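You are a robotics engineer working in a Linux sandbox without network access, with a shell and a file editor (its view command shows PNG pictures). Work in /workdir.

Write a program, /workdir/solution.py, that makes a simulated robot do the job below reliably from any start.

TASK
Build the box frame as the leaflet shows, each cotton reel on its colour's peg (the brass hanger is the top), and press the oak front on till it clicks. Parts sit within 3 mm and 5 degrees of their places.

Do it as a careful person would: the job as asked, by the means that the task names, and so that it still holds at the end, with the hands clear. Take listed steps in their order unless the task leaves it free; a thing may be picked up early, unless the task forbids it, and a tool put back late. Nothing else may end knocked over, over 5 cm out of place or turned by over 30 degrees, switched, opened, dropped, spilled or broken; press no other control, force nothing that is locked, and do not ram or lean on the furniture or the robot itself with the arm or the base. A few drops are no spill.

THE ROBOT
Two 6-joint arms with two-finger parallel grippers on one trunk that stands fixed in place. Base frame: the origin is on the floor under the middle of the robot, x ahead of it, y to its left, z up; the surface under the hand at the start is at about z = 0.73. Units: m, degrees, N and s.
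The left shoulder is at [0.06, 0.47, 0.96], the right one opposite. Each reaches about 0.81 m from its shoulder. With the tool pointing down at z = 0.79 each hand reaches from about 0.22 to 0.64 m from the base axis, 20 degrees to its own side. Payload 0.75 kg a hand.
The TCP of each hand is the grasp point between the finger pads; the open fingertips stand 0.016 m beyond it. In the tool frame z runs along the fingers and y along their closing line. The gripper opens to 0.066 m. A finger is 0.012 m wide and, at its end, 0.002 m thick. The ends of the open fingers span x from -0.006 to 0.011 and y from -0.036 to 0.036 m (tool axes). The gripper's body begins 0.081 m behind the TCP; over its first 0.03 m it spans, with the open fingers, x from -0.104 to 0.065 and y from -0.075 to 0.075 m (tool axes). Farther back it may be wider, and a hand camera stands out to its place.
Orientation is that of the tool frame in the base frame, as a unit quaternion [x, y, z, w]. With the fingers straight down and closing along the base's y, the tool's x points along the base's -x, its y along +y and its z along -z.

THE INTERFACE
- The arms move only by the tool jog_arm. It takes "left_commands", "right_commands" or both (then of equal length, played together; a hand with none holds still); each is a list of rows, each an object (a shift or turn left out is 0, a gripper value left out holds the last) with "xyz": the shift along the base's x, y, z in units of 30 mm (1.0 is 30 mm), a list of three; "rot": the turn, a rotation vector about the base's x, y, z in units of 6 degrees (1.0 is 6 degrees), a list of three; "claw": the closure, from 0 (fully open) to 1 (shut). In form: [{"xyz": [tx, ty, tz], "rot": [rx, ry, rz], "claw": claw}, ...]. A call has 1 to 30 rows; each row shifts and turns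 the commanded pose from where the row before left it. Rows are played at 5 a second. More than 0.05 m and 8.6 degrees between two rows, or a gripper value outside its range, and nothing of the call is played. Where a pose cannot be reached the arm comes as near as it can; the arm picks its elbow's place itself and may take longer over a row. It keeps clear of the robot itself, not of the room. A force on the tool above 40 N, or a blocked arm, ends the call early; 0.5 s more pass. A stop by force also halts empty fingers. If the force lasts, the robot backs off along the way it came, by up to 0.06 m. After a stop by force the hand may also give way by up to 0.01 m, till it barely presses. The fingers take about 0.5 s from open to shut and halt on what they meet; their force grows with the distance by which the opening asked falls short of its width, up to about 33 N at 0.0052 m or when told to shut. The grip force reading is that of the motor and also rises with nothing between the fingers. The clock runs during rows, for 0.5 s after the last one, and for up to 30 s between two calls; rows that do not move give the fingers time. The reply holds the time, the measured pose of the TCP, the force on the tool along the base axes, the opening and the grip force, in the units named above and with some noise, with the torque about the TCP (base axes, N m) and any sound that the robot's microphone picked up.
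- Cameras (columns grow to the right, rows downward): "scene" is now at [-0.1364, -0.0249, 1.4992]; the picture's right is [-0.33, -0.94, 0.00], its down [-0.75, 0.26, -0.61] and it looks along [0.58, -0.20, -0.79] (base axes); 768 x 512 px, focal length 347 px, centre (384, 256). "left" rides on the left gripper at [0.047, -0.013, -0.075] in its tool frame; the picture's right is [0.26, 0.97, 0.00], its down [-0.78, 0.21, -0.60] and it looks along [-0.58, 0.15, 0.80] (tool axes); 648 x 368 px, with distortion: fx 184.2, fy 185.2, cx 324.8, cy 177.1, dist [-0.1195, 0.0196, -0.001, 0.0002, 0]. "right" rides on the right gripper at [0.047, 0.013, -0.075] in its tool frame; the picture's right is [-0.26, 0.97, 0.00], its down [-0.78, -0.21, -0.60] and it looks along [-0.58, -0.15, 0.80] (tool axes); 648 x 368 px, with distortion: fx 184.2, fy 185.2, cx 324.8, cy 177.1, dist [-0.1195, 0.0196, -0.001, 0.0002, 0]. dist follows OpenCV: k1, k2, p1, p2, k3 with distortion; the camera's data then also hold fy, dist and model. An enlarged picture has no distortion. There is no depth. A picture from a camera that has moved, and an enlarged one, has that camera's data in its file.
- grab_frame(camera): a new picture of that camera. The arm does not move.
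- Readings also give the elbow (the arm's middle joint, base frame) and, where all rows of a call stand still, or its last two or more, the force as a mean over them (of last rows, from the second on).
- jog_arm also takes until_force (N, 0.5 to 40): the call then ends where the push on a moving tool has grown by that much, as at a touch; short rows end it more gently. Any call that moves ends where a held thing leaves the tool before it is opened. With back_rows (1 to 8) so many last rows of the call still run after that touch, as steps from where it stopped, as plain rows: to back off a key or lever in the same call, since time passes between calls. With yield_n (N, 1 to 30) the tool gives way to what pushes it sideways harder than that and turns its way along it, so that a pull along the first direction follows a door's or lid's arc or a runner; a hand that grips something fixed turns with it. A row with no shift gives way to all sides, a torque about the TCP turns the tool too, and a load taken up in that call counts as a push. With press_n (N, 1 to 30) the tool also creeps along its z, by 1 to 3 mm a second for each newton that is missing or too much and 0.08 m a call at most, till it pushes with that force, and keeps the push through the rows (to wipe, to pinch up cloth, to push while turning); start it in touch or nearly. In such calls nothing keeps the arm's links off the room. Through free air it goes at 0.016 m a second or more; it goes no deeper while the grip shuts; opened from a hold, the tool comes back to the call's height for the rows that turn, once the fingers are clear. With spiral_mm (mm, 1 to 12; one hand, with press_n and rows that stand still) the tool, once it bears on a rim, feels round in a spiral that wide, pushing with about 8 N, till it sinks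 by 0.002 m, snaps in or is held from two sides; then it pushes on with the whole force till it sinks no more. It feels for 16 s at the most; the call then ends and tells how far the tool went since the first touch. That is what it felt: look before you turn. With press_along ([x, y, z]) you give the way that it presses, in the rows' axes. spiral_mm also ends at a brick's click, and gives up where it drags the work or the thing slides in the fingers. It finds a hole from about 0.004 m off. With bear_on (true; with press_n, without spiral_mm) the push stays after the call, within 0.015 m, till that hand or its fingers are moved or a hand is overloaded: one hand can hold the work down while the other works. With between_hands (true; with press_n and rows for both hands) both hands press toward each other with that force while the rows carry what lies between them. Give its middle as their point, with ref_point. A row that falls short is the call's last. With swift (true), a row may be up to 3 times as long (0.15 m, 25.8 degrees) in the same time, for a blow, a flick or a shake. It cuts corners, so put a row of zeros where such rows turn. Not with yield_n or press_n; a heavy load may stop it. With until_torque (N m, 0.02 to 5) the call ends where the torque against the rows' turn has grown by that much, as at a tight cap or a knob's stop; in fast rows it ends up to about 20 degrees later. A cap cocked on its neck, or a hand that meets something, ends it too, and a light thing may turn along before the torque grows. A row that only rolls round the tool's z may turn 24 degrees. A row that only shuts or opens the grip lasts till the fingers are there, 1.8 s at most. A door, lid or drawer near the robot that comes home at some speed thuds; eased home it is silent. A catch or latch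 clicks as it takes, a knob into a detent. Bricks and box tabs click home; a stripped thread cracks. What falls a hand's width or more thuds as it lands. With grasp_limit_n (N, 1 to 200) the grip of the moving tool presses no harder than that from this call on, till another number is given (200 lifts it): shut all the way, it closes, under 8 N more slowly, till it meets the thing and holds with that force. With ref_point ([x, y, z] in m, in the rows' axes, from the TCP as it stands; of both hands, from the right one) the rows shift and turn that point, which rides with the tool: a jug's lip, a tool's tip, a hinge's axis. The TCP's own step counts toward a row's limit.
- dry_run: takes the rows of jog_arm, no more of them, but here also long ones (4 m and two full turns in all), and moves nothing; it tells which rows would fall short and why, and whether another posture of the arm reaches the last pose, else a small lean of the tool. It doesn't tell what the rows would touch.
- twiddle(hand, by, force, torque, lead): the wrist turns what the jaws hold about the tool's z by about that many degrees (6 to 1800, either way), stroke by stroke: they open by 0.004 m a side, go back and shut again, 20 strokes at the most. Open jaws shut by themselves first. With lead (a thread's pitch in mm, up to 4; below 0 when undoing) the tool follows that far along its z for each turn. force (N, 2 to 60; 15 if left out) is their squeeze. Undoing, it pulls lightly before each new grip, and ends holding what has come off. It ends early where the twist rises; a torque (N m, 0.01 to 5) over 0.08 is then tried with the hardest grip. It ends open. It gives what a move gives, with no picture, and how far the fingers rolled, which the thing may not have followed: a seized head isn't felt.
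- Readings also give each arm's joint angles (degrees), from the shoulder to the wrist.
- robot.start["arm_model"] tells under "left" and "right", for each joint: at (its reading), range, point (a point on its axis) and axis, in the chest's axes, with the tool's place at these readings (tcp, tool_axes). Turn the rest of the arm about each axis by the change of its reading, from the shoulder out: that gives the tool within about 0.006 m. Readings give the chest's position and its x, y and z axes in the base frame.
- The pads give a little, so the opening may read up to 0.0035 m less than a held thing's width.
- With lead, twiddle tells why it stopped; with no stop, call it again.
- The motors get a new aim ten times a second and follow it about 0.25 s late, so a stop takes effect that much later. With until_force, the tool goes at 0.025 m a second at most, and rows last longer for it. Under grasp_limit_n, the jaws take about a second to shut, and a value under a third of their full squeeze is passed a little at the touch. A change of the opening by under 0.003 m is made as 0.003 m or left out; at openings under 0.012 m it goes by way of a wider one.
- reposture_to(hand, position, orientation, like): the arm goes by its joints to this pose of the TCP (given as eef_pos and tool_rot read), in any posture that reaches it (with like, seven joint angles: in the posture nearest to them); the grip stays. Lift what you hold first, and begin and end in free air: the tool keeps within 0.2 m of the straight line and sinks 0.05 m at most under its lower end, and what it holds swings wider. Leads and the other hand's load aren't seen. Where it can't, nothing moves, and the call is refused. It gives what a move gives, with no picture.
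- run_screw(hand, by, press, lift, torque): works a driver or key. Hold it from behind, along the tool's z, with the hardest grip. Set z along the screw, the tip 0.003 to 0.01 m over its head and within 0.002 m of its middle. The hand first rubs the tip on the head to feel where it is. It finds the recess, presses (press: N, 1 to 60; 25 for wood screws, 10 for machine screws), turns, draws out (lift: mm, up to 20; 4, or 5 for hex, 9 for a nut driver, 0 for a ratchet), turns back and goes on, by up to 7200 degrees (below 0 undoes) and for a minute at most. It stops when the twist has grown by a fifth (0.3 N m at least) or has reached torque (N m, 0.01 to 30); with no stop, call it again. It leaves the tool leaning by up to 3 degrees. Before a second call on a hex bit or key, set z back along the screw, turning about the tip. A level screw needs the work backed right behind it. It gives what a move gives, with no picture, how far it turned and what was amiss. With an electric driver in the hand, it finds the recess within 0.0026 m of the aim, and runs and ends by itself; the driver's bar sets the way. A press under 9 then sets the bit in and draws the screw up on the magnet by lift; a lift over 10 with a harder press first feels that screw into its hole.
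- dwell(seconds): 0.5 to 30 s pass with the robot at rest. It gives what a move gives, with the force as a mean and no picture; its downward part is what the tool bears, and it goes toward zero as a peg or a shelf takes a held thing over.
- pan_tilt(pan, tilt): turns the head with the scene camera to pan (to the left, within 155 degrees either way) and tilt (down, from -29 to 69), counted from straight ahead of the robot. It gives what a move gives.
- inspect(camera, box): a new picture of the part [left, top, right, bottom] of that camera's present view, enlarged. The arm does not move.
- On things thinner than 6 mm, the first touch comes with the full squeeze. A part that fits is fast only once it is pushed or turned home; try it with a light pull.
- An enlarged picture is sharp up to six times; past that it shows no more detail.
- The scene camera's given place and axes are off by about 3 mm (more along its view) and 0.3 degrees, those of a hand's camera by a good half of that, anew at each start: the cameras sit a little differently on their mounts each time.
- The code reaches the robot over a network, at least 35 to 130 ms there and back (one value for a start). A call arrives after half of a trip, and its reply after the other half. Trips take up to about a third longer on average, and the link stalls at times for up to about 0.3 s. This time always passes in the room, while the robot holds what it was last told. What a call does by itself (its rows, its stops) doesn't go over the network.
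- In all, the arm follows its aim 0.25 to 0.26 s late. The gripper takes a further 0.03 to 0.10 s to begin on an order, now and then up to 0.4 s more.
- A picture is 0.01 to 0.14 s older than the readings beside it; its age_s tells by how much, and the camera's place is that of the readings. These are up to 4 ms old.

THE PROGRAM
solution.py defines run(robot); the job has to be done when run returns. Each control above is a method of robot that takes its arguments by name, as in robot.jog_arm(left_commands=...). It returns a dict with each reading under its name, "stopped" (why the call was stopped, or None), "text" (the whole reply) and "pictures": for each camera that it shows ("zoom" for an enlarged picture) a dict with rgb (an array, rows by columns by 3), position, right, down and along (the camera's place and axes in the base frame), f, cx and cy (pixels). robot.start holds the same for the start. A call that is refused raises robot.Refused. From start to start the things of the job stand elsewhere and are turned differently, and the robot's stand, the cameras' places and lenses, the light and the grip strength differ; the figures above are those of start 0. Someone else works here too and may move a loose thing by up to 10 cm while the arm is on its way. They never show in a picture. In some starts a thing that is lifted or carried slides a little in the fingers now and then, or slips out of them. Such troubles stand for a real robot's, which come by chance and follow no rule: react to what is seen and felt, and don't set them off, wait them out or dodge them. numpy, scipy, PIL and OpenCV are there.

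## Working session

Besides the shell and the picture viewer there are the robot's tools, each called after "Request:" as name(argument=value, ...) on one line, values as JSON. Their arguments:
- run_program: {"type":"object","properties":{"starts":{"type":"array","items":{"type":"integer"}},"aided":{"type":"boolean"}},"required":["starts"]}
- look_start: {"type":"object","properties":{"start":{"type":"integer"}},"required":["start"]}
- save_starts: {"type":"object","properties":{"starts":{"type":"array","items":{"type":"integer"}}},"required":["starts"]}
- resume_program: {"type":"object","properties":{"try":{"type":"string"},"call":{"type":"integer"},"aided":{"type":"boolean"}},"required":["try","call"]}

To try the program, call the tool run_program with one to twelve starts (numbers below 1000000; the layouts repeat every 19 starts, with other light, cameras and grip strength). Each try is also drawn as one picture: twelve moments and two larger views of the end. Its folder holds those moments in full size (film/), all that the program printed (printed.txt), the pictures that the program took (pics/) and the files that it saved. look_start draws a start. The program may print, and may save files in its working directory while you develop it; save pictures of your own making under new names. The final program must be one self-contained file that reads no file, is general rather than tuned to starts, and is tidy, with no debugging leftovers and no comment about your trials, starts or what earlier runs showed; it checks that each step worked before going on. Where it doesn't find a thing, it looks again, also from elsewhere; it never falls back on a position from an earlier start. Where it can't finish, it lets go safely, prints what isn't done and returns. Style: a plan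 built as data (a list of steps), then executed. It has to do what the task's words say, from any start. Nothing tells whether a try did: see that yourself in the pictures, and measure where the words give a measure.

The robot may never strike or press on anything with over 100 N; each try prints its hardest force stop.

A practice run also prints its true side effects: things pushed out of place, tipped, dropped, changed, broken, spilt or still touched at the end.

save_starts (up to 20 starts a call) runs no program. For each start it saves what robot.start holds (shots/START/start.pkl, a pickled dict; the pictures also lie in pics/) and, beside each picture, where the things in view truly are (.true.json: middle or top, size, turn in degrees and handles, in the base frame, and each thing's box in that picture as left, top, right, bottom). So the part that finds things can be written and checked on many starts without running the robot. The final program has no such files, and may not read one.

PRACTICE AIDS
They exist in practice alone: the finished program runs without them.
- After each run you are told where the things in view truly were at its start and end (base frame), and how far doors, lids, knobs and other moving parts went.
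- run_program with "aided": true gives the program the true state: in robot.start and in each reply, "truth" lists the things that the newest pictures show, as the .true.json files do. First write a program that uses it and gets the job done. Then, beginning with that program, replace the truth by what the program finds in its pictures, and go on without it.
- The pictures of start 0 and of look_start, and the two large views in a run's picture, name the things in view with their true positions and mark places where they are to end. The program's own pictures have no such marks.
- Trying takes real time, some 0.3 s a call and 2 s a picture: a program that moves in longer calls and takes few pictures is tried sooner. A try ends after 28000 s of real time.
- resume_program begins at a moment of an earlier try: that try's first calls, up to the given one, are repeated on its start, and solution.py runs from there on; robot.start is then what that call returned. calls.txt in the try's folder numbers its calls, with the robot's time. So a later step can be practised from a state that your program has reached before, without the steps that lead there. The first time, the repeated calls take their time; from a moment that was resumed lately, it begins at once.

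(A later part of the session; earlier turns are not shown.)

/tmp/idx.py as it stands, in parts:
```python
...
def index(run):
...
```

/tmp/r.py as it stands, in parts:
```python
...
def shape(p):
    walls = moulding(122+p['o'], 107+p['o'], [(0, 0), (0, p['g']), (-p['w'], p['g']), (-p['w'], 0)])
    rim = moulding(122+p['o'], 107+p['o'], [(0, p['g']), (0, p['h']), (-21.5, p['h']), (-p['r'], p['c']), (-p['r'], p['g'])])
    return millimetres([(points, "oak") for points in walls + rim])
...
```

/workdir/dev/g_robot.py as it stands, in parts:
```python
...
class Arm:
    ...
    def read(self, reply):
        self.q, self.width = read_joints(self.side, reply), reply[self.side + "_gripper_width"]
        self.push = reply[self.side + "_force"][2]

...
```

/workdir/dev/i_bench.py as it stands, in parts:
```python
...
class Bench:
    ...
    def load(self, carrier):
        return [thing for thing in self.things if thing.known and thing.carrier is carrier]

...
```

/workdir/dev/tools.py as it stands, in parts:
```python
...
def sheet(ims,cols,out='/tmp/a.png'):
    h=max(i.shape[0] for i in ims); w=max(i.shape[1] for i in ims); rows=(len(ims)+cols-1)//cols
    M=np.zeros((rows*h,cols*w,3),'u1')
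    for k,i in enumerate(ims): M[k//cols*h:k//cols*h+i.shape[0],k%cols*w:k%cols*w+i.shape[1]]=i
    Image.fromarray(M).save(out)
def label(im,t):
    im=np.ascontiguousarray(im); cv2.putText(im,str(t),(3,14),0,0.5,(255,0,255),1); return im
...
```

Request:
run_program(starts=[155,169,170,171,172,173,174,175,176,177,178,179])

```text
start 155: the program ran to its end; ended at 1576 s after 885 calls; force stops 0; side effects: none; picture: runs/055_start155/film.png
truly, at the start (base frame, m): box frame back middle [0.524, -0.053, 0.749], turned -90.0 degrees; long lining strip middle [0.497, 0.144, 0.757], turned 20.0 degrees; long lining strip middle [0.485, 0.178, 0.757], turned 20.0 degrees; short lining strip middle [0.473, 0.212, 0.757], turned 20.0 degrees; short lining strip middle [0.461, 0.245, 0.757], turned 20.0 degrees; long divider middle [0.448, 0.279, 0.752], turned 20.0 degrees; long divider middle [0.436, 0.313, 0.752], turned 20.0 degrees; short divider middle [0.424, 0.347, 0.752], turned 20.0 degrees; short divider middle [0.412, 0.381, 0.752], turned 20.0 degrees; red cotton reel middle [0.337, -0.506, 0.744], turned -113.0 degrees; orange cotton reel middle [0.408, -0.385, 0.744], turned -90.0 degrees; yellow cotton reel middle [0.331, -0.307, 0.744], turned -78.0 degrees; green cotton reel middle [0.401, -0.435, 0.744], turned -81.0 degrees; blue cotton reel middle [0.358, -0.161, 0.744], turned -144.0 degrees; purple cotton reel middle [0.401, -0.281, 0.744], turned -66.0 degrees; pink cotton reel middle [0.364, -0.368, 0.744], turned -89.0 degrees
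truly, at the end (base frame, m): box frame back middle [0.432, -0.17, 0.749], turned -90.0 degrees; long lining strip middle [0.502, -0.17, 0.761], turned -90.0 degrees; long lining strip middle [0.334, -0.17, 0.761], turned 90.0 degrees; short lining strip middle [0.418, -0.071, 0.761], turned 0.0 degrees; short lining strip middle [0.418, -0.269, 0.761], turned 180.0 degrees; long divider middle [0.445, -0.171, 0.766], turned 90.0 degrees; long divider middle [0.39, -0.17, 0.766], turned 90.0 degrees; short divider middle [0.418, -0.138, 0.766], turned 180.0 degrees; short divider middle [0.418, -0.203, 0.766], turned 180.0 degrees; red cotton reel middle [0.473, -0.105, 0.764], turned -128.0 degrees; orange cotton reel middle [0.473, -0.17, 0.764], turned 1.0 degrees; yellow cotton reel middle [0.473, -0.235, 0.764], turned 162.0 degrees; green cotton reel middle [0.418, -0.105, 0.764], turned -143.0 degrees; blue cotton reel middle [0.418, -0.17, 0.764], turned -24.0 degrees; purple cotton reel middle [0.417, -0.236, 0.764], turned 100.0 degrees; pink cotton reel middle [0.363, -0.105, 0.764], turned -179.0 degrees
The box frame is built, and its front has clicked home.

start 169: the program ran to its end; ended at 1505 s after 888 calls; force stops 0; side effects: none; picture: runs/055_start169/film.png
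truly, at the start (base frame, m): box frame back middle [0.475, -0.182, 0.749], turned -97.0 degrees; long lining strip middle [0.486, -0.002, 0.757], turned -3.0 degrees; long lining strip middle [0.488, 0.034, 0.757], turned -3.0 degrees; short lining strip middle [0.49, 0.07, 0.757], turned -3.0 degrees; short lining strip middle [0.492, 0.106, 0.757], turned -3.0 degrees; long divider middle [0.494, 0.142, 0.752], turned -3.0 degrees; long divider middle [0.496, 0.178, 0.752], turned -3.0 degrees; short divider middle [0.498, 0.214, 0.752], turned -3.0 degrees; short divider middle [0.5, 0.249, 0.752], turned -3.0 degrees; red cotton reel middle [0.312, -0.561, 0.744], turned 37.0 degrees; orange cotton reel middle [0.366, -0.479, 0.744], turned -131.0 degrees; yellow cotton reel middle [0.306, -0.374, 0.744], turned -81.0 degrees; green cotton reel middle [0.363, -0.548, 0.744], turned -90.0 degrees; blue cotton reel middle [0.288, -0.209, 0.744], turned 160.0 degrees; purple cotton reel middle [0.307, -0.313, 0.744], turned -105.0 degrees; pink cotton reel middle [0.282, -0.431, 0.744], turned -102.0 degrees
truly, at the end (base frame, m): box frame back middle [0.44, -0.169, 0.749], turned -95.0 degrees; long lining strip middle [0.509, -0.175, 0.761], turned -95.0 degrees; long lining strip middle [0.342, -0.16, 0.761], turned -95.0 degrees; short lining strip middle [0.435, -0.069, 0.761], turned 175.0 degrees; short lining strip middle [0.417, -0.267, 0.761], turned -5.0 degrees; long divider middle [0.454, -0.17, 0.766], turned 85.0 degrees; long divider middle [0.399, -0.165, 0.766], turned 85.0 degrees; short divider middle [0.429, -0.135, 0.766], turned -5.0 degrees; short divider middle [0.423, -0.2, 0.766], turned 175.0 degrees; red cotton reel middle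 [0.486, -0.108, 0.764], turned -133.0 degrees; orange cotton reel middle [0.48, -0.173, 0.764], turned -150.0 degrees; yellow cotton reel middle [0.474, -0.237, 0.764], turned -72.0 degrees; green cotton reel middle [0.432, -0.102, 0.764], turned -7.0 degrees; blue cotton reel middle [0.425, -0.168, 0.764], turned 151.0 degrees; purple cotton reel middle [0.42, -0.232, 0.764], turned -110.0 degrees; pink cotton reel middle [0.377, -0.098, 0.764], turned -72.0 degrees
The box frame is built, and its front has clicked home.

start 170: the program ran to its end; ended at 1659 s after 926 calls; force stops 0; side effects: none; picture: runs/055_start170/film.png
truly, at the start (base frame, m): box frame back middle [0.372, -0.072, 0.749], turned -179.0 degrees; long lining strip middle [0.469, 0.139, 0.757], turned 6.0 degrees; long lining strip middle [0.465, 0.175, 0.757], turned 6.0 degrees; short lining strip middle [0.461, 0.211, 0.757], turned 6.0 degrees; short lining strip middle [0.458, 0.247, 0.757], turned 6.0 degrees; long divider middle [0.454, 0.282, 0.752], turned 6.0 degrees; long divider middle [0.451, 0.318, 0.752], turned 6.0 degrees; short divider middle [0.447, 0.354, 0.752], turned 6.0 degrees; short divider middle [0.444, 0.39, 0.752], turned 6.0 degrees; red cotton reel middle [0.4, -0.554, 0.744], turned 64.0 degrees; orange cotton reel middle [0.31, -0.381, 0.744], turned -107.0 degrees; yellow cotton reel middle [0.256, -0.288, 0.744], turned -83.0 degrees; green cotton reel middle [0.34, -0.495, 0.744], turned -65.0 degrees; blue cotton reel middle [0.251, -0.242, 0.744], turned -97.0 degrees; purple cotton reel middle [0.318, -0.249, 0.744], turned -64.0 degrees; pink cotton reel middle [0.25, -0.345, 0.744], turned 177.0 degrees
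truly, at the end (base frame, m): box frame back middle [0.423, -0.177, 0.749], turned -179.0 degrees; long lining strip middle [0.425, -0.247, 0.761], turned 1.0 degrees; long lining strip middle [0.421, -0.079, 0.761], turned 1.0 degrees; short lining strip middle [0.522, -0.161, 0.761], turned 91.0 degrees; short lining strip middle [0.324, -0.165, 0.761], turned -89.0 degrees; long divider middle [0.423, -0.191, 0.766], turned -179.0 degrees; long divider middle [0.422, -0.136, 0.766], turned -179.0 degrees; short divider middle [0.455, -0.163, 0.766], turned 91.0 degrees; short divider middle [0.39, -0.164, 0.766], turned 91.0 degrees; red cotton reel middle [0.489, -0.216, 0.764], turned 25.0 degrees; orange cotton reel middle [0.423, -0.217, 0.764], turned -68.0 degrees; yellow cotton reel middle [0.359, -0.219, 0.764], turned -39.0 degrees; green cotton reel middle [0.487, -0.161, 0.764], turned -154.0 degrees; blue cotton reel middle [0.422, -0.162, 0.764], turned -66.0 degrees; purple cotton reel middle [0.357, -0.164, 0.764], turned -6.0 degrees; pink cotton reel middle [0.486, -0.106, 0.764], turned -6.0 degrees
The box frame is built, and its front has clicked home.

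start 171: the program ran to its end; ended at 1224 s after 770 calls; force stops 0; side effects: none; picture: runs/055_start171/film.png
truly, at the start (base frame, m): box frame back middle [0.356, -0.127, 0.749], turned -94.0 degrees; long lining strip middle [0.426, 0.07, 0.757], turned -3.0 degrees; long lining strip middle [0.429, 0.106, 0.757], turned -3.0 degrees; short lining strip middle [0.431, 0.142, 0.757], turned -3.0 degrees; short lining strip middle [0.433, 0.178, 0.757], turned -3.0 degrees; long divider middle [0.435, 0.214, 0.752], turned -3.0 degrees; long divider middle [0.437, 0.25, 0.752], turned -3.0 degrees; short divider middle [0.439, 0.285, 0.752], turned -3.0 degrees; short divider middle [0.442, 0.321, 0.752], turned -3.0 degrees; red cotton reel middle [0.352, -0.586, 0.744], turned -100.0 degrees; orange cotton reel middle [0.302, -0.423, 0.744], turned -105.0 degrees; yellow cotton reel middle [0.254, -0.362, 0.744], turned -87.0 degrees; green cotton reel middle [0.307, -0.526, 0.744], turned -154.0 degrees; blue cotton reel middle [0.25, -0.314, 0.744], turned -90.0 degrees; purple cotton reel middle [0.307, -0.288, 0.744], turned -14.0 degrees; pink cotton reel middle [0.229, -0.415, 0.744], turned -89.0 degrees
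truly, at the end (base frame, m): box frame back middle [0.434, -0.16, 0.749], turned -93.0 degrees; long lining strip middle [0.504, -0.164, 0.761], turned -93.0 degrees; long lining strip middle [0.335, -0.155, 0.761], turned -93.0 degrees; short lining strip middle [0.426, -0.061, 0.761], turned -3.0 degrees; short lining strip middle [0.414, -0.259, 0.761], turned 177.0 degrees; long divider middle [0.448, -0.161, 0.766], turned 87.0 degrees; long divider middle [0.393, -0.158, 0.766], turned 87.0 degrees; short divider middle [0.422, -0.127, 0.766], turned -3.0 degrees; short divider middle [0.418, -0.192, 0.766], turned 177.0 degrees; red cotton reel middle [0.477, -0.097, 0.764], turned -147.0 degrees; orange cotton reel middle [0.474, -0.162, 0.764], turned -70.0 degrees; yellow cotton reel middle [0.47, -0.227, 0.764], turned -47.0 degrees; green cotton reel middle [0.422, -0.094, 0.764], turned -159.0 degrees; blue cotton reel middle [0.419, -0.159, 0.764], turned -54.0 degrees; purple cotton reel middle [0.416, -0.225, 0.764], turned 20.0 degrees; pink cotton reel middle [0.368, -0.091, 0.764], turned -33.0 degrees
The box frame is built, and its front has clicked home.

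start 172: the program ran to its end; ended at 1398 s after 842 calls; force stops 0; side effects: none; picture: runs/055_start172/film.png
truly, at the start (base frame, m): box frame back middle [0.447, -0.05, 0.749], turned -89.0 degrees; long lining strip middle [0.582, 0.135, 0.757], turned -12.0 degrees; long lining strip middle [0.59, 0.17, 0.757], turned -12.0 degrees; short lining strip middle [0.597, 0.205, 0.757], turned -12.0 degrees; short lining strip middle [0.605, 0.24, 0.757], turned -12.0 degrees; long divider middle [0.612, 0.275, 0.752], turned -12.0 degrees; long divider middle [0.62, 0.31, 0.752], turned -12.0 degrees; short divider middle [0.628, 0.346, 0.752], turned -12.0 degrees; short divider middle [0.635, 0.381, 0.752], turned -12.0 degrees; red cotton reel middle [0.394, -0.506, 0.744], turned -55.0 degrees; orange cotton reel middle [0.404, -0.385, 0.744], turned -86.0 degrees; yellow cotton reel middle [0.489, -0.228, 0.744], turned -99.0 degrees; green cotton reel middle [0.413, -0.446, 0.744], turned -94.0 degrees; blue cotton reel middle [0.37, -0.215, 0.744], turned -85.0 degrees; purple cotton reel middle [0.409, -0.262, 0.744], turned 156.0 degrees; pink cotton reel middle [0.358, -0.261, 0.744], turned -102.0 degrees
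truly, at the end (base frame, m): box frame back middle [0.437, -0.168, 0.749], turned -89.0 degrees; long lining strip middle [0.507, -0.166, 0.761], turned -89.0 degrees; long lining strip middle [0.338, -0.17, 0.761], turned -89.0 degrees; short lining strip middle [0.419, -0.069, 0.761], turned 1.0 degrees; short lining strip middle [0.424, -0.267, 0.761], turned -179.0 degrees; long divider middle [0.449, -0.168, 0.766], turned -89.0 degrees; long divider middle [0.394, -0.169, 0.766], turned -89.0 degrees; short divider middle [0.421, -0.136, 0.766], turned 1.0 degrees; short divider middle [0.422, -0.201, 0.766], turned -179.0 degrees; red cotton reel middle [0.476, -0.101, 0.764], turned 70.0 degrees; orange cotton reel middle [0.477, -0.166, 0.764], turned 170.0 degrees; yellow cotton reel middle [0.479, -0.231, 0.764], turned 90.0 degrees; green cotton reel middle [0.421, -0.103, 0.764], turned 22.0 degrees; blue cotton reel middle [0.422, -0.168, 0.764], turned -159.0 degrees; purple cotton reel middle [0.423, -0.233, 0.764], turned -63.0 degrees; pink cotton reel middle [0.366, -0.104, 0.764], turned 63.0 degrees
The box frame is built, and its front has clicked home.

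start 173: the program ran to its end; ended at 1514 s after 868 calls; force stops 0; side effects: none; picture: runs/055_start173/film.png
truly, at the start (base frame, m): box frame back middle [0.46, -0.077, 0.749], turned 92.0 degrees; long lining strip middle [0.497, 0.111, 0.757], turned -5.0 degrees; long lining strip middle [0.499, 0.147, 0.757], turned -5.0 degrees; short lining strip middle [0.502, 0.183, 0.757], turned -5.0 degrees; short lining strip middle [0.505, 0.219, 0.757], turned -5.0 degrees; long divider middle [0.508, 0.255, 0.752], turned -5.0 degrees; long divider middle [0.511, 0.291, 0.752], turned -5.0 degrees; short divider middle [0.514, 0.327, 0.752], turned -5.0 degrees; short divider middle [0.516, 0.363, 0.752], turned -5.0 degrees; red cotton reel middle [0.417, -0.517, 0.744], turned -123.0 degrees; orange cotton reel middle [0.409, -0.364, 0.744], turned -101.0 degrees; yellow cotton reel middle [0.349, -0.304, 0.744], turned -94.0 degrees; green cotton reel middle [0.357, -0.471, 0.744], turned -117.0 degrees; blue cotton reel middle [0.347, -0.256, 0.744], turned -108.0 degrees; purple cotton reel middle [0.41, -0.26, 0.744], turned -88.0 degrees; pink cotton reel middle [0.419, -0.418, 0.744], turned -82.0 degrees
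truly, at the end (base frame, m): box frame back middle [0.399, -0.168, 0.749], turned 91.0 degrees; long lining strip middle [0.33, -0.169, 0.761], turned -89.0 degrees; long lining strip middle [0.498, -0.165, 0.761], turned -89.0 degrees; short lining strip middle [0.415, -0.266, 0.761], turned 1.0 degrees; short lining strip middle [0.412, -0.068, 0.761], turned -179.0 degrees; long divider middle [0.386, -0.168, 0.766], turned -89.0 degrees; long divider middle [0.441, -0.167, 0.766], turned -89.0 degrees; short divider middle [0.414, -0.2, 0.766], turned 1.0 degrees; short divider middle [0.413, -0.135, 0.766], turned 1.0 degrees; red cotton reel middle [0.36, -0.233, 0.764], turned -1.0 degrees; orange cotton reel middle [0.359, -0.168, 0.764], turned 20.0 degrees; yellow cotton reel middle [0.358, -0.103, 0.764], turned 40.0 degrees; green cotton reel middle [0.415, -0.232, 0.764], turned -112.0 degrees; blue cotton reel middle [0.414, -0.168, 0.764], turned 46.0 degrees; purple cotton reel middle [0.413, -0.102, 0.764], turned -20.0 degrees; pink cotton reel middle [0.47, -0.231, 0.764], turned -49.0 degrees
The box frame is built, and its front has clicked home.

start 174: the program ran to its end; ended at 1439 s after 856 calls; force stops 0; side effects: none; picture: runs/055_start174/film.png
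truly, at the start (base frame, m): box frame back middle [0.524, -0.053, 0.749], turned -90.0 degrees; long lining strip middle [0.497, 0.144, 0.757], turned 20.0 degrees; long lining strip middle [0.485, 0.178, 0.757], turned 20.0 degrees; short lining strip middle [0.473, 0.211, 0.757], turned 20.0 degrees; short lining strip middle [0.461, 0.245, 0.757], turned 20.0 degrees; long divider middle [0.449, 0.279, 0.752], turned 20.0 degrees; long divider middle [0.436, 0.313, 0.752], turned 20.0 degrees; short divider middle [0.424, 0.347, 0.752], turned 20.0 degrees; short divider middle [0.412, 0.381, 0.752], turned 20.0 degrees; red cotton reel middle [0.337, -0.507, 0.744], turned -113.0 degrees; orange cotton reel middle [0.408, -0.385, 0.744], turned -90.0 degrees; yellow cotton reel middle [0.331, -0.307, 0.744], turned -78.0 degrees; green cotton reel middle [0.4, -0.435, 0.744], turned -81.0 degrees; blue cotton reel middle [0.358, -0.161, 0.744], turned -144.0 degrees; purple cotton reel middle [0.401, -0.281, 0.744], turned -66.0 degrees; pink cotton reel middle [0.364, -0.368, 0.744], turned -89.0 degrees
truly, at the end (base frame, m): box frame back middle [0.429, -0.17, 0.749], turned -90.0 degrees; long lining strip middle [0.499, -0.17, 0.761], turned -90.0 degrees; long lining strip middle [0.331, -0.169, 0.761], turned 90.0 degrees; short lining strip middle [0.415, -0.07, 0.761], turned 0.0 degrees; short lining strip middle [0.415, -0.269, 0.761], turned 180.0 degrees; long divider middle [0.443, -0.17, 0.766], turned 90.0 degrees; long divider middle [0.388, -0.17, 0.766], turned 90.0 degrees; short divider middle [0.415, -0.137, 0.766], turned 180.0 degrees; short divider middle [0.415, -0.202, 0.766], turned 180.0 degrees; red cotton reel middle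 [0.469, -0.104, 0.764], turned 8.0 degrees; orange cotton reel middle [0.47, -0.169, 0.764], turned 2.0 degrees; yellow cotton reel middle [0.47, -0.234, 0.764], turned 162.0 degrees; green cotton reel middle [0.415, -0.104, 0.764], turned 8.0 degrees; blue cotton reel middle [0.415, -0.17, 0.764], turned -23.0 degrees; purple cotton reel middle [0.415, -0.234, 0.764], turned -32.0 degrees; pink cotton reel middle [0.36, -0.104, 0.764], turned -180.0 degrees
The box frame is built, and its front has clicked home.

start 175: the program ran to its end; ended at 1373 s after 839 calls; force stops 0; side effects: none; picture: runs/055_start175/film.png
truly, at the start (base frame, m): box frame back middle [0.464, -0.082, 0.749], turned -88.0 degrees; long lining strip middle [0.49, 0.14, 0.757], turned -20.0 degrees; long lining strip middle [0.502, 0.174, 0.757], turned -20.0 degrees; short lining strip middle [0.515, 0.208, 0.757], turned -20.0 degrees; short lining strip middle [0.527, 0.241, 0.757], turned -20.0 degrees; long divider middle [0.539, 0.275, 0.752], turned -20.0 degrees; long divider middle [0.552, 0.309, 0.752], turned -20.0 degrees; short divider middle [0.564, 0.343, 0.752], turned -20.0 degrees; short divider middle [0.577, 0.377, 0.752], turned -20.0 degrees; red cotton reel middle [0.429, -0.488, 0.744], turned -85.0 degrees; orange cotton reel middle [0.434, -0.378, 0.744], turned -94.0 degrees; yellow cotton reel middle [0.364, -0.288, 0.744], turned -86.0 degrees; green cotton reel middle [0.407, -0.423, 0.744], turned -74.0 degrees; blue cotton reel middle [0.349, -0.242, 0.744], turned -90.0 degrees; purple cotton reel middle [0.424, -0.245, 0.744], turned -102.0 degrees; pink cotton reel middle [0.35, -0.368, 0.744], turned 154.0 degrees
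truly, at the end (base frame, m): box frame back middle [0.436, -0.167, 0.749], turned -88.0 degrees; long lining strip middle [0.506, -0.164, 0.761], turned -88.0 degrees; long lining strip middle [0.338, -0.171, 0.761], turned -88.0 degrees; short lining strip middle [0.418, -0.068, 0.761], turned -178.0 degrees; short lining strip middle [0.426, -0.266, 0.761], turned -178.0 degrees; long divider middle [0.449, -0.167, 0.766], turned -88.0 degrees; long divider middle [0.394, -0.169, 0.766], turned -88.0 degrees; short divider middle [0.421, -0.135, 0.766], turned 2.0 degrees; short divider middle [0.423, -0.2, 0.766], turned 2.0 degrees; red cotton reel middle [0.475, -0.1, 0.764], turned -112.0 degrees; orange cotton reel middle [0.477, -0.165, 0.764], turned -49.0 degrees; yellow cotton reel middle [0.479, -0.23, 0.764], turned 157.0 degrees; green cotton reel middle [0.42, -0.102, 0.764], turned 128.0 degrees; blue cotton reel middle [0.422, -0.168, 0.764], turned 175.0 degrees; purple cotton reel middle [0.425, -0.232, 0.764], turned 4.0 degrees; pink cotton reel middle [0.365, -0.104, 0.764], turned -23.0 degrees
The box frame is built, and its front has clicked home.

start 176: the program ran to its end; ended at 1481 s after 845 calls; force stops 0; side effects: none; picture: runs/055_start176/film.png
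truly, at the start (base frame, m): box frame back middle [0.435, -0.069, 0.749], turned -87.0 degrees; long lining strip middle [0.443, 0.125, 0.757], turned 15.0 degrees; long lining strip middle [0.434, 0.16, 0.757], turned 15.0 degrees; short lining strip middle [0.424, 0.195, 0.757], turned 15.0 degrees; short lining strip middle [0.415, 0.23, 0.757], turned 15.0 degrees; long divider middle [0.406, 0.265, 0.752], turned 15.0 degrees; long divider middle [0.397, 0.299, 0.752], turned 15.0 degrees; short divider middle [0.387, 0.334, 0.752], turned 15.0 degrees; short divider middle [0.378, 0.369, 0.752], turned 15.0 degrees; red cotton reel middle [0.304, -0.527, 0.744], turned -116.0 degrees; orange cotton reel middle [0.322, -0.39, 0.744], turned -97.0 degrees; yellow cotton reel middle [0.263, -0.313, 0.744], turned -82.0 degrees; green cotton reel middle [0.239, -0.472, 0.744], turned -102.0 degrees; blue cotton reel middle [0.249, -0.228, 0.744], turned -122.0 degrees; purple cotton reel middle [0.322, -0.272, 0.744], turned -89.0 degrees; pink cotton reel middle [0.255, -0.358, 0.744], turned 1.0 degrees
truly, at the end (base frame, m): box frame back middle [0.438, -0.168, 0.749], turned -87.0 degrees; long lining strip middle [0.507, -0.165, 0.761], turned -87.0 degrees; long lining strip middle [0.339, -0.174, 0.761], turned 93.0 degrees; short lining strip middle [0.418, -0.07, 0.761], turned -177.0 degrees; short lining strip middle [0.429, -0.268, 0.761], turned -177.0 degrees; long divider middle [0.45, -0.168, 0.766], turned 93.0 degrees; long divider middle [0.396, -0.171, 0.766], turned 93.0 degrees; short divider middle [0.421, -0.137, 0.766], turned -177.0 degrees; short divider middle [0.425, -0.202, 0.766], turned 3.0 degrees; red cotton reel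 middle [0.475, -0.101, 0.764], turned 48.0 degrees; orange cotton reel middle [0.478, -0.166, 0.764], turned 70.0 degrees; yellow cotton reel middle [0.481, -0.231, 0.764], turned 71.0 degrees; green cotton reel middle [0.42, -0.104, 0.764], turned 82.0 degrees; blue cotton reel middle [0.423, -0.17, 0.764], turned -137.0 degrees; purple cotton reel middle [0.426, -0.234, 0.764], turned -130.0 degrees; pink cotton reel middle [0.365, -0.107, 0.764], turned -110.0 degrees
The box frame is built, and its front has clicked home.

start 177: the program ran to its end; ended at 1503 s after 843 calls; force stops 0; side effects: none; picture: runs/055_start177/film.png
truly, at the start (base frame, m): box frame back middle [0.446, -0.063, 0.749], turned -86.0 degrees; long lining strip middle [0.431, 0.11, 0.757], turned 6.0 degrees; long lining strip middle [0.428, 0.146, 0.757], turned 6.0 degrees; short lining strip middle [0.424, 0.182, 0.757], turned 6.0 degrees; short lining strip middle [0.421, 0.218, 0.757], turned 6.0 degrees; long divider middle [0.417, 0.254, 0.752], turned 6.0 degrees; long divider middle [0.414, 0.289, 0.752], turned 6.0 degrees; short divider middle [0.41, 0.325, 0.752], turned 6.0 degrees; short divider middle [0.407, 0.361, 0.752], turned 6.0 degrees; red cotton reel middle [0.297, -0.5, 0.744], turned -101.0 degrees; orange cotton reel middle [0.349, -0.389, 0.744], turned -95.0 degrees; yellow cotton reel middle [0.303, -0.309, 0.744], turned -80.0 degrees; green cotton reel middle [0.349, -0.457, 0.744], turned -87.0 degrees; blue cotton reel middle [0.298, -0.26, 0.744], turned -108.0 degrees; purple cotton reel middle [0.361, -0.238, 0.744], turned -103.0 degrees; pink cotton reel middle [0.285, -0.365, 0.744], turned -101.0 degrees
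truly, at the end (base frame, m): box frame back middle [0.435, -0.165, 0.749], turned -85.0 degrees; long lining strip middle [0.504, -0.159, 0.761], turned -85.0 degrees; long lining strip middle [0.337, -0.173, 0.761], turned 95.0 degrees; short lining strip middle [0.411, -0.067, 0.761], turned -175.0 degrees; short lining strip middle [0.429, -0.265, 0.761], turned -175.0 degrees; long divider middle [0.447, -0.164, 0.766], turned 95.0 degrees; long divider middle [0.392, -0.169, 0.766], turned 95.0 degrees; short divider middle [0.417, -0.134, 0.766], turned -175.0 degrees; short divider middle [0.423, -0.199, 0.766], turned 5.0 degrees; red cotton reel middle [0.469, -0.096, 0.764], turned 133.0 degrees; orange cotton reel middle [0.475, -0.161, 0.764], turned 165.0 degrees; yellow cotton reel middle [0.481, -0.225, 0.764], turned 45.0 degrees; green cotton reel middle [0.415, -0.101, 0.764], turned 113.0 degrees; blue cotton reel middle [0.421, -0.165, 0.764], turned 26.0 degrees; purple cotton reel middle [0.426, -0.231, 0.764], turned -149.0 degrees; pink cotton reel middle [0.36, -0.106, 0.764], turned 69.0 degrees
The box frame is built, and its front has clicked home.

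start 178: the program ran to its end; ended at 1465 s after 817 calls; force stops 0; side effects: none; picture: runs/055_start178/film.png
truly, at the start (base frame, m): box frame back middle [0.386, -0.116, 0.749], turned -79.0 degrees; long lining strip middle [0.374, 0.069, 0.757], turned -10.0 degrees; long lining strip middle [0.38, 0.104, 0.757], turned -10.0 degrees; short lining strip middle [0.387, 0.14, 0.757], turned -10.0 degrees; short lining strip middle [0.393, 0.175, 0.757], turned -10.0 degrees; long divider middle [0.399, 0.211, 0.752], turned -10.0 degrees; long divider middle [0.405, 0.246, 0.752], turned -10.0 degrees; short divider middle [0.412, 0.282, 0.752], turned -10.0 degrees; short divider middle [0.418, 0.317, 0.752], turned -10.0 degrees; red cotton reel middle [0.262, -0.564, 0.744], turned -92.0 degrees; orange cotton reel middle [0.311, -0.44, 0.744], turned -88.0 degrees; yellow cotton reel middle [0.256, -0.333, 0.744], turned -101.0 degrees; green cotton reel middle [0.299, -0.494, 0.744], turned -85.0 degrees; blue cotton reel middle [0.251, -0.289, 0.744], turned -89.0 degrees; purple cotton reel middle [0.304, -0.304, 0.744], turned -91.0 degrees; pink cotton reel middle [0.265, -0.41, 0.744], turned -84.0 degrees
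truly, at the end (base frame, m): box frame back middle [0.435, -0.166, 0.749], turned -80.0 degrees; long lining strip middle [0.503, -0.153, 0.761], turned -80.0 degrees; long lining strip middle [0.338, -0.183, 0.761], turned -80.0 degrees; short lining strip middle [0.404, -0.07, 0.761], turned -170.0 degrees; short lining strip middle [0.438, -0.265, 0.761], turned -170.0 degrees; long divider middle [0.448, -0.163, 0.766], turned 100.0 degrees; long divider middle [0.394, -0.173, 0.766], turned 100.0 degrees; short divider middle [0.415, -0.136, 0.766], turned 10.0 degrees; short divider middle [0.426, -0.2, 0.766], turned -170.0 degrees; red cotton reel middle [0.463, -0.094, 0.764], turned -160.0 degrees; orange cotton reel middle [0.474, -0.158, 0.764], turned -76.0 degrees; yellow cotton reel middle [0.485, -0.222, 0.764], turned -29.0 degrees; green cotton reel middle [0.409, -0.104, 0.764], turned -89.0 degrees; blue cotton reel middle [0.42, -0.169, 0.764], turned -61.0 degrees; purple cotton reel middle [0.431, -0.232, 0.764], turned -51.0 degrees; pink cotton reel middle [0.354, -0.113, 0.764], turned -60.0 degrees
The box frame is built, and its front has clicked home.

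start 179: the program ran to its end; ended at 1362 s after 819 calls; force stops 0; side effects: none; picture: runs/055_start179/film.png
truly, at the start (base frame, m): box frame back middle [0.492, -0.109, 0.749], turned -173.0 degrees; long lining strip middle [0.429, 0.105, 0.757], turned 16.0 degrees; long lining strip middle [0.419, 0.139, 0.757], turned 16.0 degrees; short lining strip middle [0.409, 0.174, 0.757], turned 16.0 degrees; short lining strip middle [0.399, 0.209, 0.757], turned 16.0 degrees; long divider middle [0.389, 0.243, 0.752], turned 16.0 degrees; long divider middle [0.379, 0.278, 0.752], turned 16.0 degrees; short divider middle [0.369, 0.312, 0.752], turned 16.0 degrees; short divider middle [0.359, 0.347, 0.752], turned 16.0 degrees; red cotton reel middle [0.354, -0.549, 0.744], turned 50.0 degrees; orange cotton reel middle [0.358, -0.424, 0.744], turned 165.0 degrees; yellow cotton reel middle [0.281, -0.35, 0.744], turned -95.0 degrees; green cotton reel middle [0.288, -0.518, 0.744], turned -112.0 degrees; blue cotton reel middle [0.299, -0.231, 0.744], turned -121.0 degrees; purple cotton reel middle [0.341, -0.285, 0.744], turned -77.0 degrees; pink cotton reel middle [0.304, -0.398, 0.744], turned -80.0 degrees
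truly, at the end (base frame, m): box frame back middle [0.42, -0.168, 0.749], turned -174.0 degrees; long lining strip middle [0.428, -0.237, 0.761], turned 6.0 degrees; long lining strip middle [0.41, -0.069, 0.761], turned -174.0 degrees; short lining strip middle [0.517, -0.142, 0.761], turned 96.0 degrees; short lining strip middle [0.32, -0.164, 0.761], turned 96.0 degrees; long divider middle [0.422, -0.181, 0.766], turned -174.0 degrees; long divider middle [0.416, -0.126, 0.766], turned -174.0 degrees; short divider middle [0.451, -0.15, 0.766], turned 96.0 degrees; short divider middle [0.387, -0.157, 0.766], turned 96.0 degrees; red cotton reel middle [0.489, -0.2, 0.764], turned -47.0 degrees; orange cotton reel middle [0.425, -0.208, 0.764], turned 133.0 degrees; yellow cotton reel middle [0.361, -0.215, 0.764], turned -105.0 degrees; green cotton reel middle [0.483, -0.146, 0.764], turned 106.0 degrees; blue cotton reel middle [0.419, -0.153, 0.764], turned 104.0 degrees; purple cotton reel middle [0.354, -0.16, 0.764], turned -176.0 degrees; pink cotton reel middle [0.477, -0.092, 0.764], turned -150.0 degrees
The box frame is built, and its front has clicked home.
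```

```bash
cd /workdir; cat /tmp/hv.py | head -20; ls runs/055_start169 runs/055_start169/film; cat > /tmp/ends.py <<'E'
exec(open('/tmp/hv.py').read())
ims=[]
for d in sorted(glob.glob(f'/workdir/runs/{sys.argv[1]}_*')):
    ix,calls=index(os.path.basename(d)); n,t,k,f,p=[x for x in ix if x[2]=='H'][-1]
    im=load(f)['rgb']; h,w=im.shape[:2]; im=im[h//8:h*7//8,w//4:w*3//4]; ims.append(label(cv2.resize(im,(330,330),interpolation=cv2.INTER_AREA),d[-3:]))
sheet(ims,4)
E
python /tmp/ends.py 055; grep -il "thud" runs/055_*/calls.txt; grep -i -o "heard.*" runs/055_start170/calls.txt | head
```

```text
import sys
exec(open('/workdir/dev/tools.py').read())
exec(open('/tmp/idx.py').read())
def crop_at(f,point,size=0.36,px=300):
    p=load(f); d=np.array(point)-p['position']; z=d@p['along']
    u=p['cx']+p['f']*(d@p['right'])/z; v=p['cy']+p['f']*(d@p['down'])/z; r=p['f']*size/2/z
    s=px/(2*r); M=np.array([[s,0,-(u-r)*s],[0,s,-(v-r)*s]])
    return cv2.warpAffine(p['rgb'],M,(px,px),flags=cv2.INTER_AREA)
runs/055_start169:
calls.txt
film
film.png
pics
printed.txt
solution.py

runs/055_start169/film:
00_0s.png
01_52s.png
02_107s.png
03_167s.png
04_240s.png
05_333s.png
06_516s.png
07_724s.png
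08_898s.png
09_1055s.png
10_1305s.png
11_1505s.png
```

View /tmp/a.png

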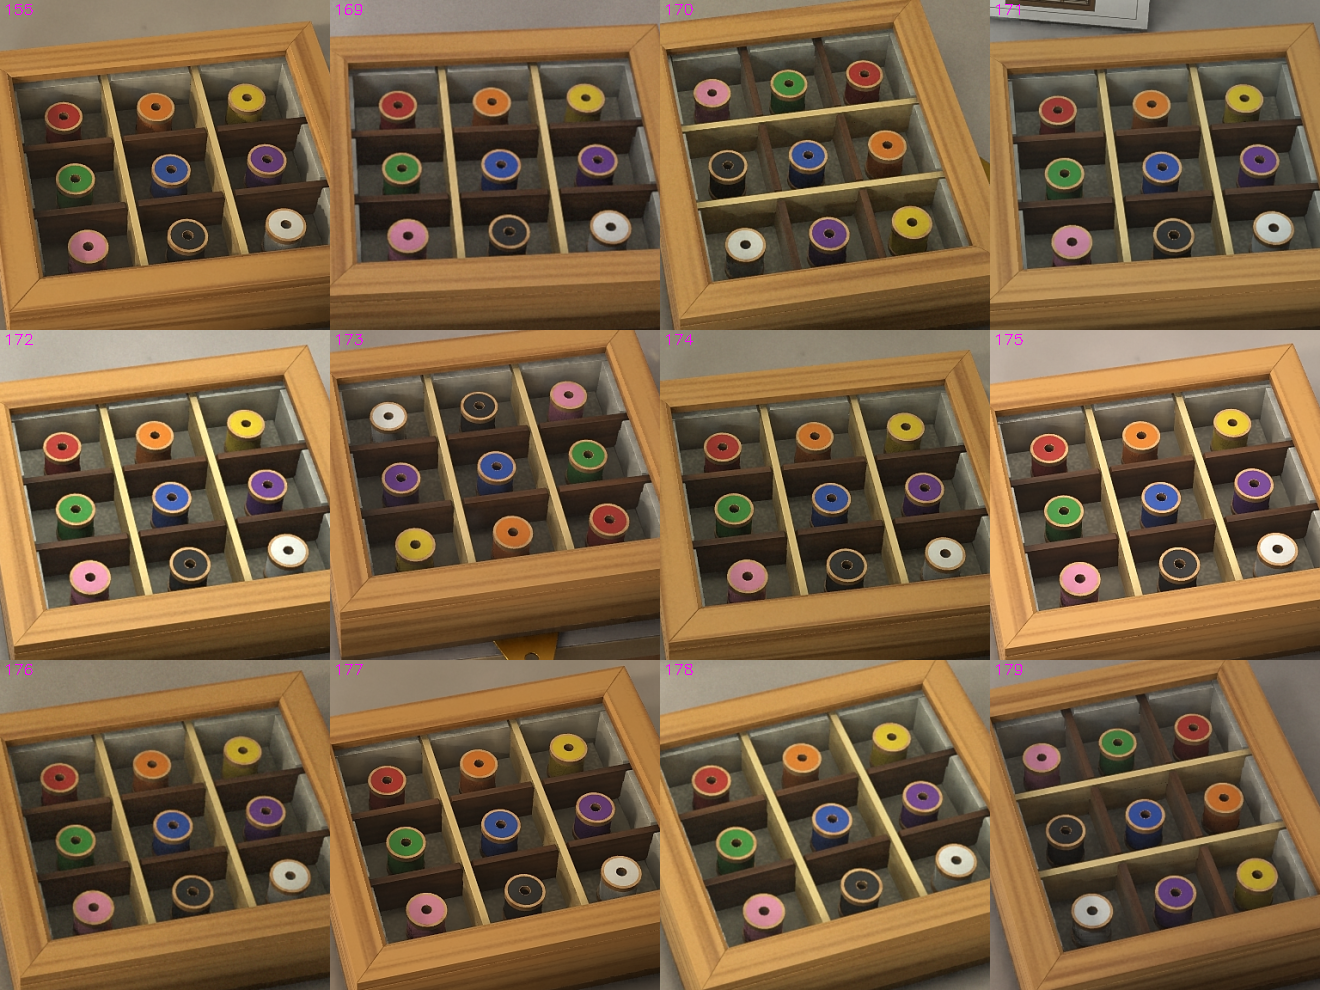

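```bash
cd /workdir; cmp solution.py /tmp/sol_055.py && echo same; cat /tmp/idx.py; sed -n 30,46p runs/055_start170/calls.txt | cut -c1-200
```

```text
same
import json,glob,os
def index(run):
    run=glob.glob(f'/workdir/runs/{run}')[0]
    calls=[l.split() for l in open(run+'/calls.txt')]
    pc=[c for c in calls if c[3] in('inspect','grab_frame')]
    fs=sorted((f for f in glob.glob(run+'/pics/*.json') if '/000_' not in f[-16:]),key=lambda f:int(os.path.basename(f).split('_')[0]))
    assert len(fs)==len(pc),(len(fs),len(pc))
    out=[]
    for f,c in zip(fs,pc):
        d=json.load(open(f)); p=d['position']
        out.append((int(c[0]),float(c[1]),'H' if p[2]>1.4 else 'h',f[:-5]+'.png',p))
    return out,calls
30 72.5 s inspect
31 79.4 s jog_arm
32 79.5 s inspect
33 80.0 s inspect
34 82.2 s jog_arm
35 82.3 s inspect
36 84.2 s jog_arm
37 85.7 s jog_arm
38 87.1 s jog_arm
39 88.2 s jog_arm
40 89.6 s jog_arm
41 92.0 s jog_arm
42 99.6 s jog_arm
43 101.8 s jog_arm
44 102.0 s inspect
45 102.1 s inspect
46 102.2 s inspect
```

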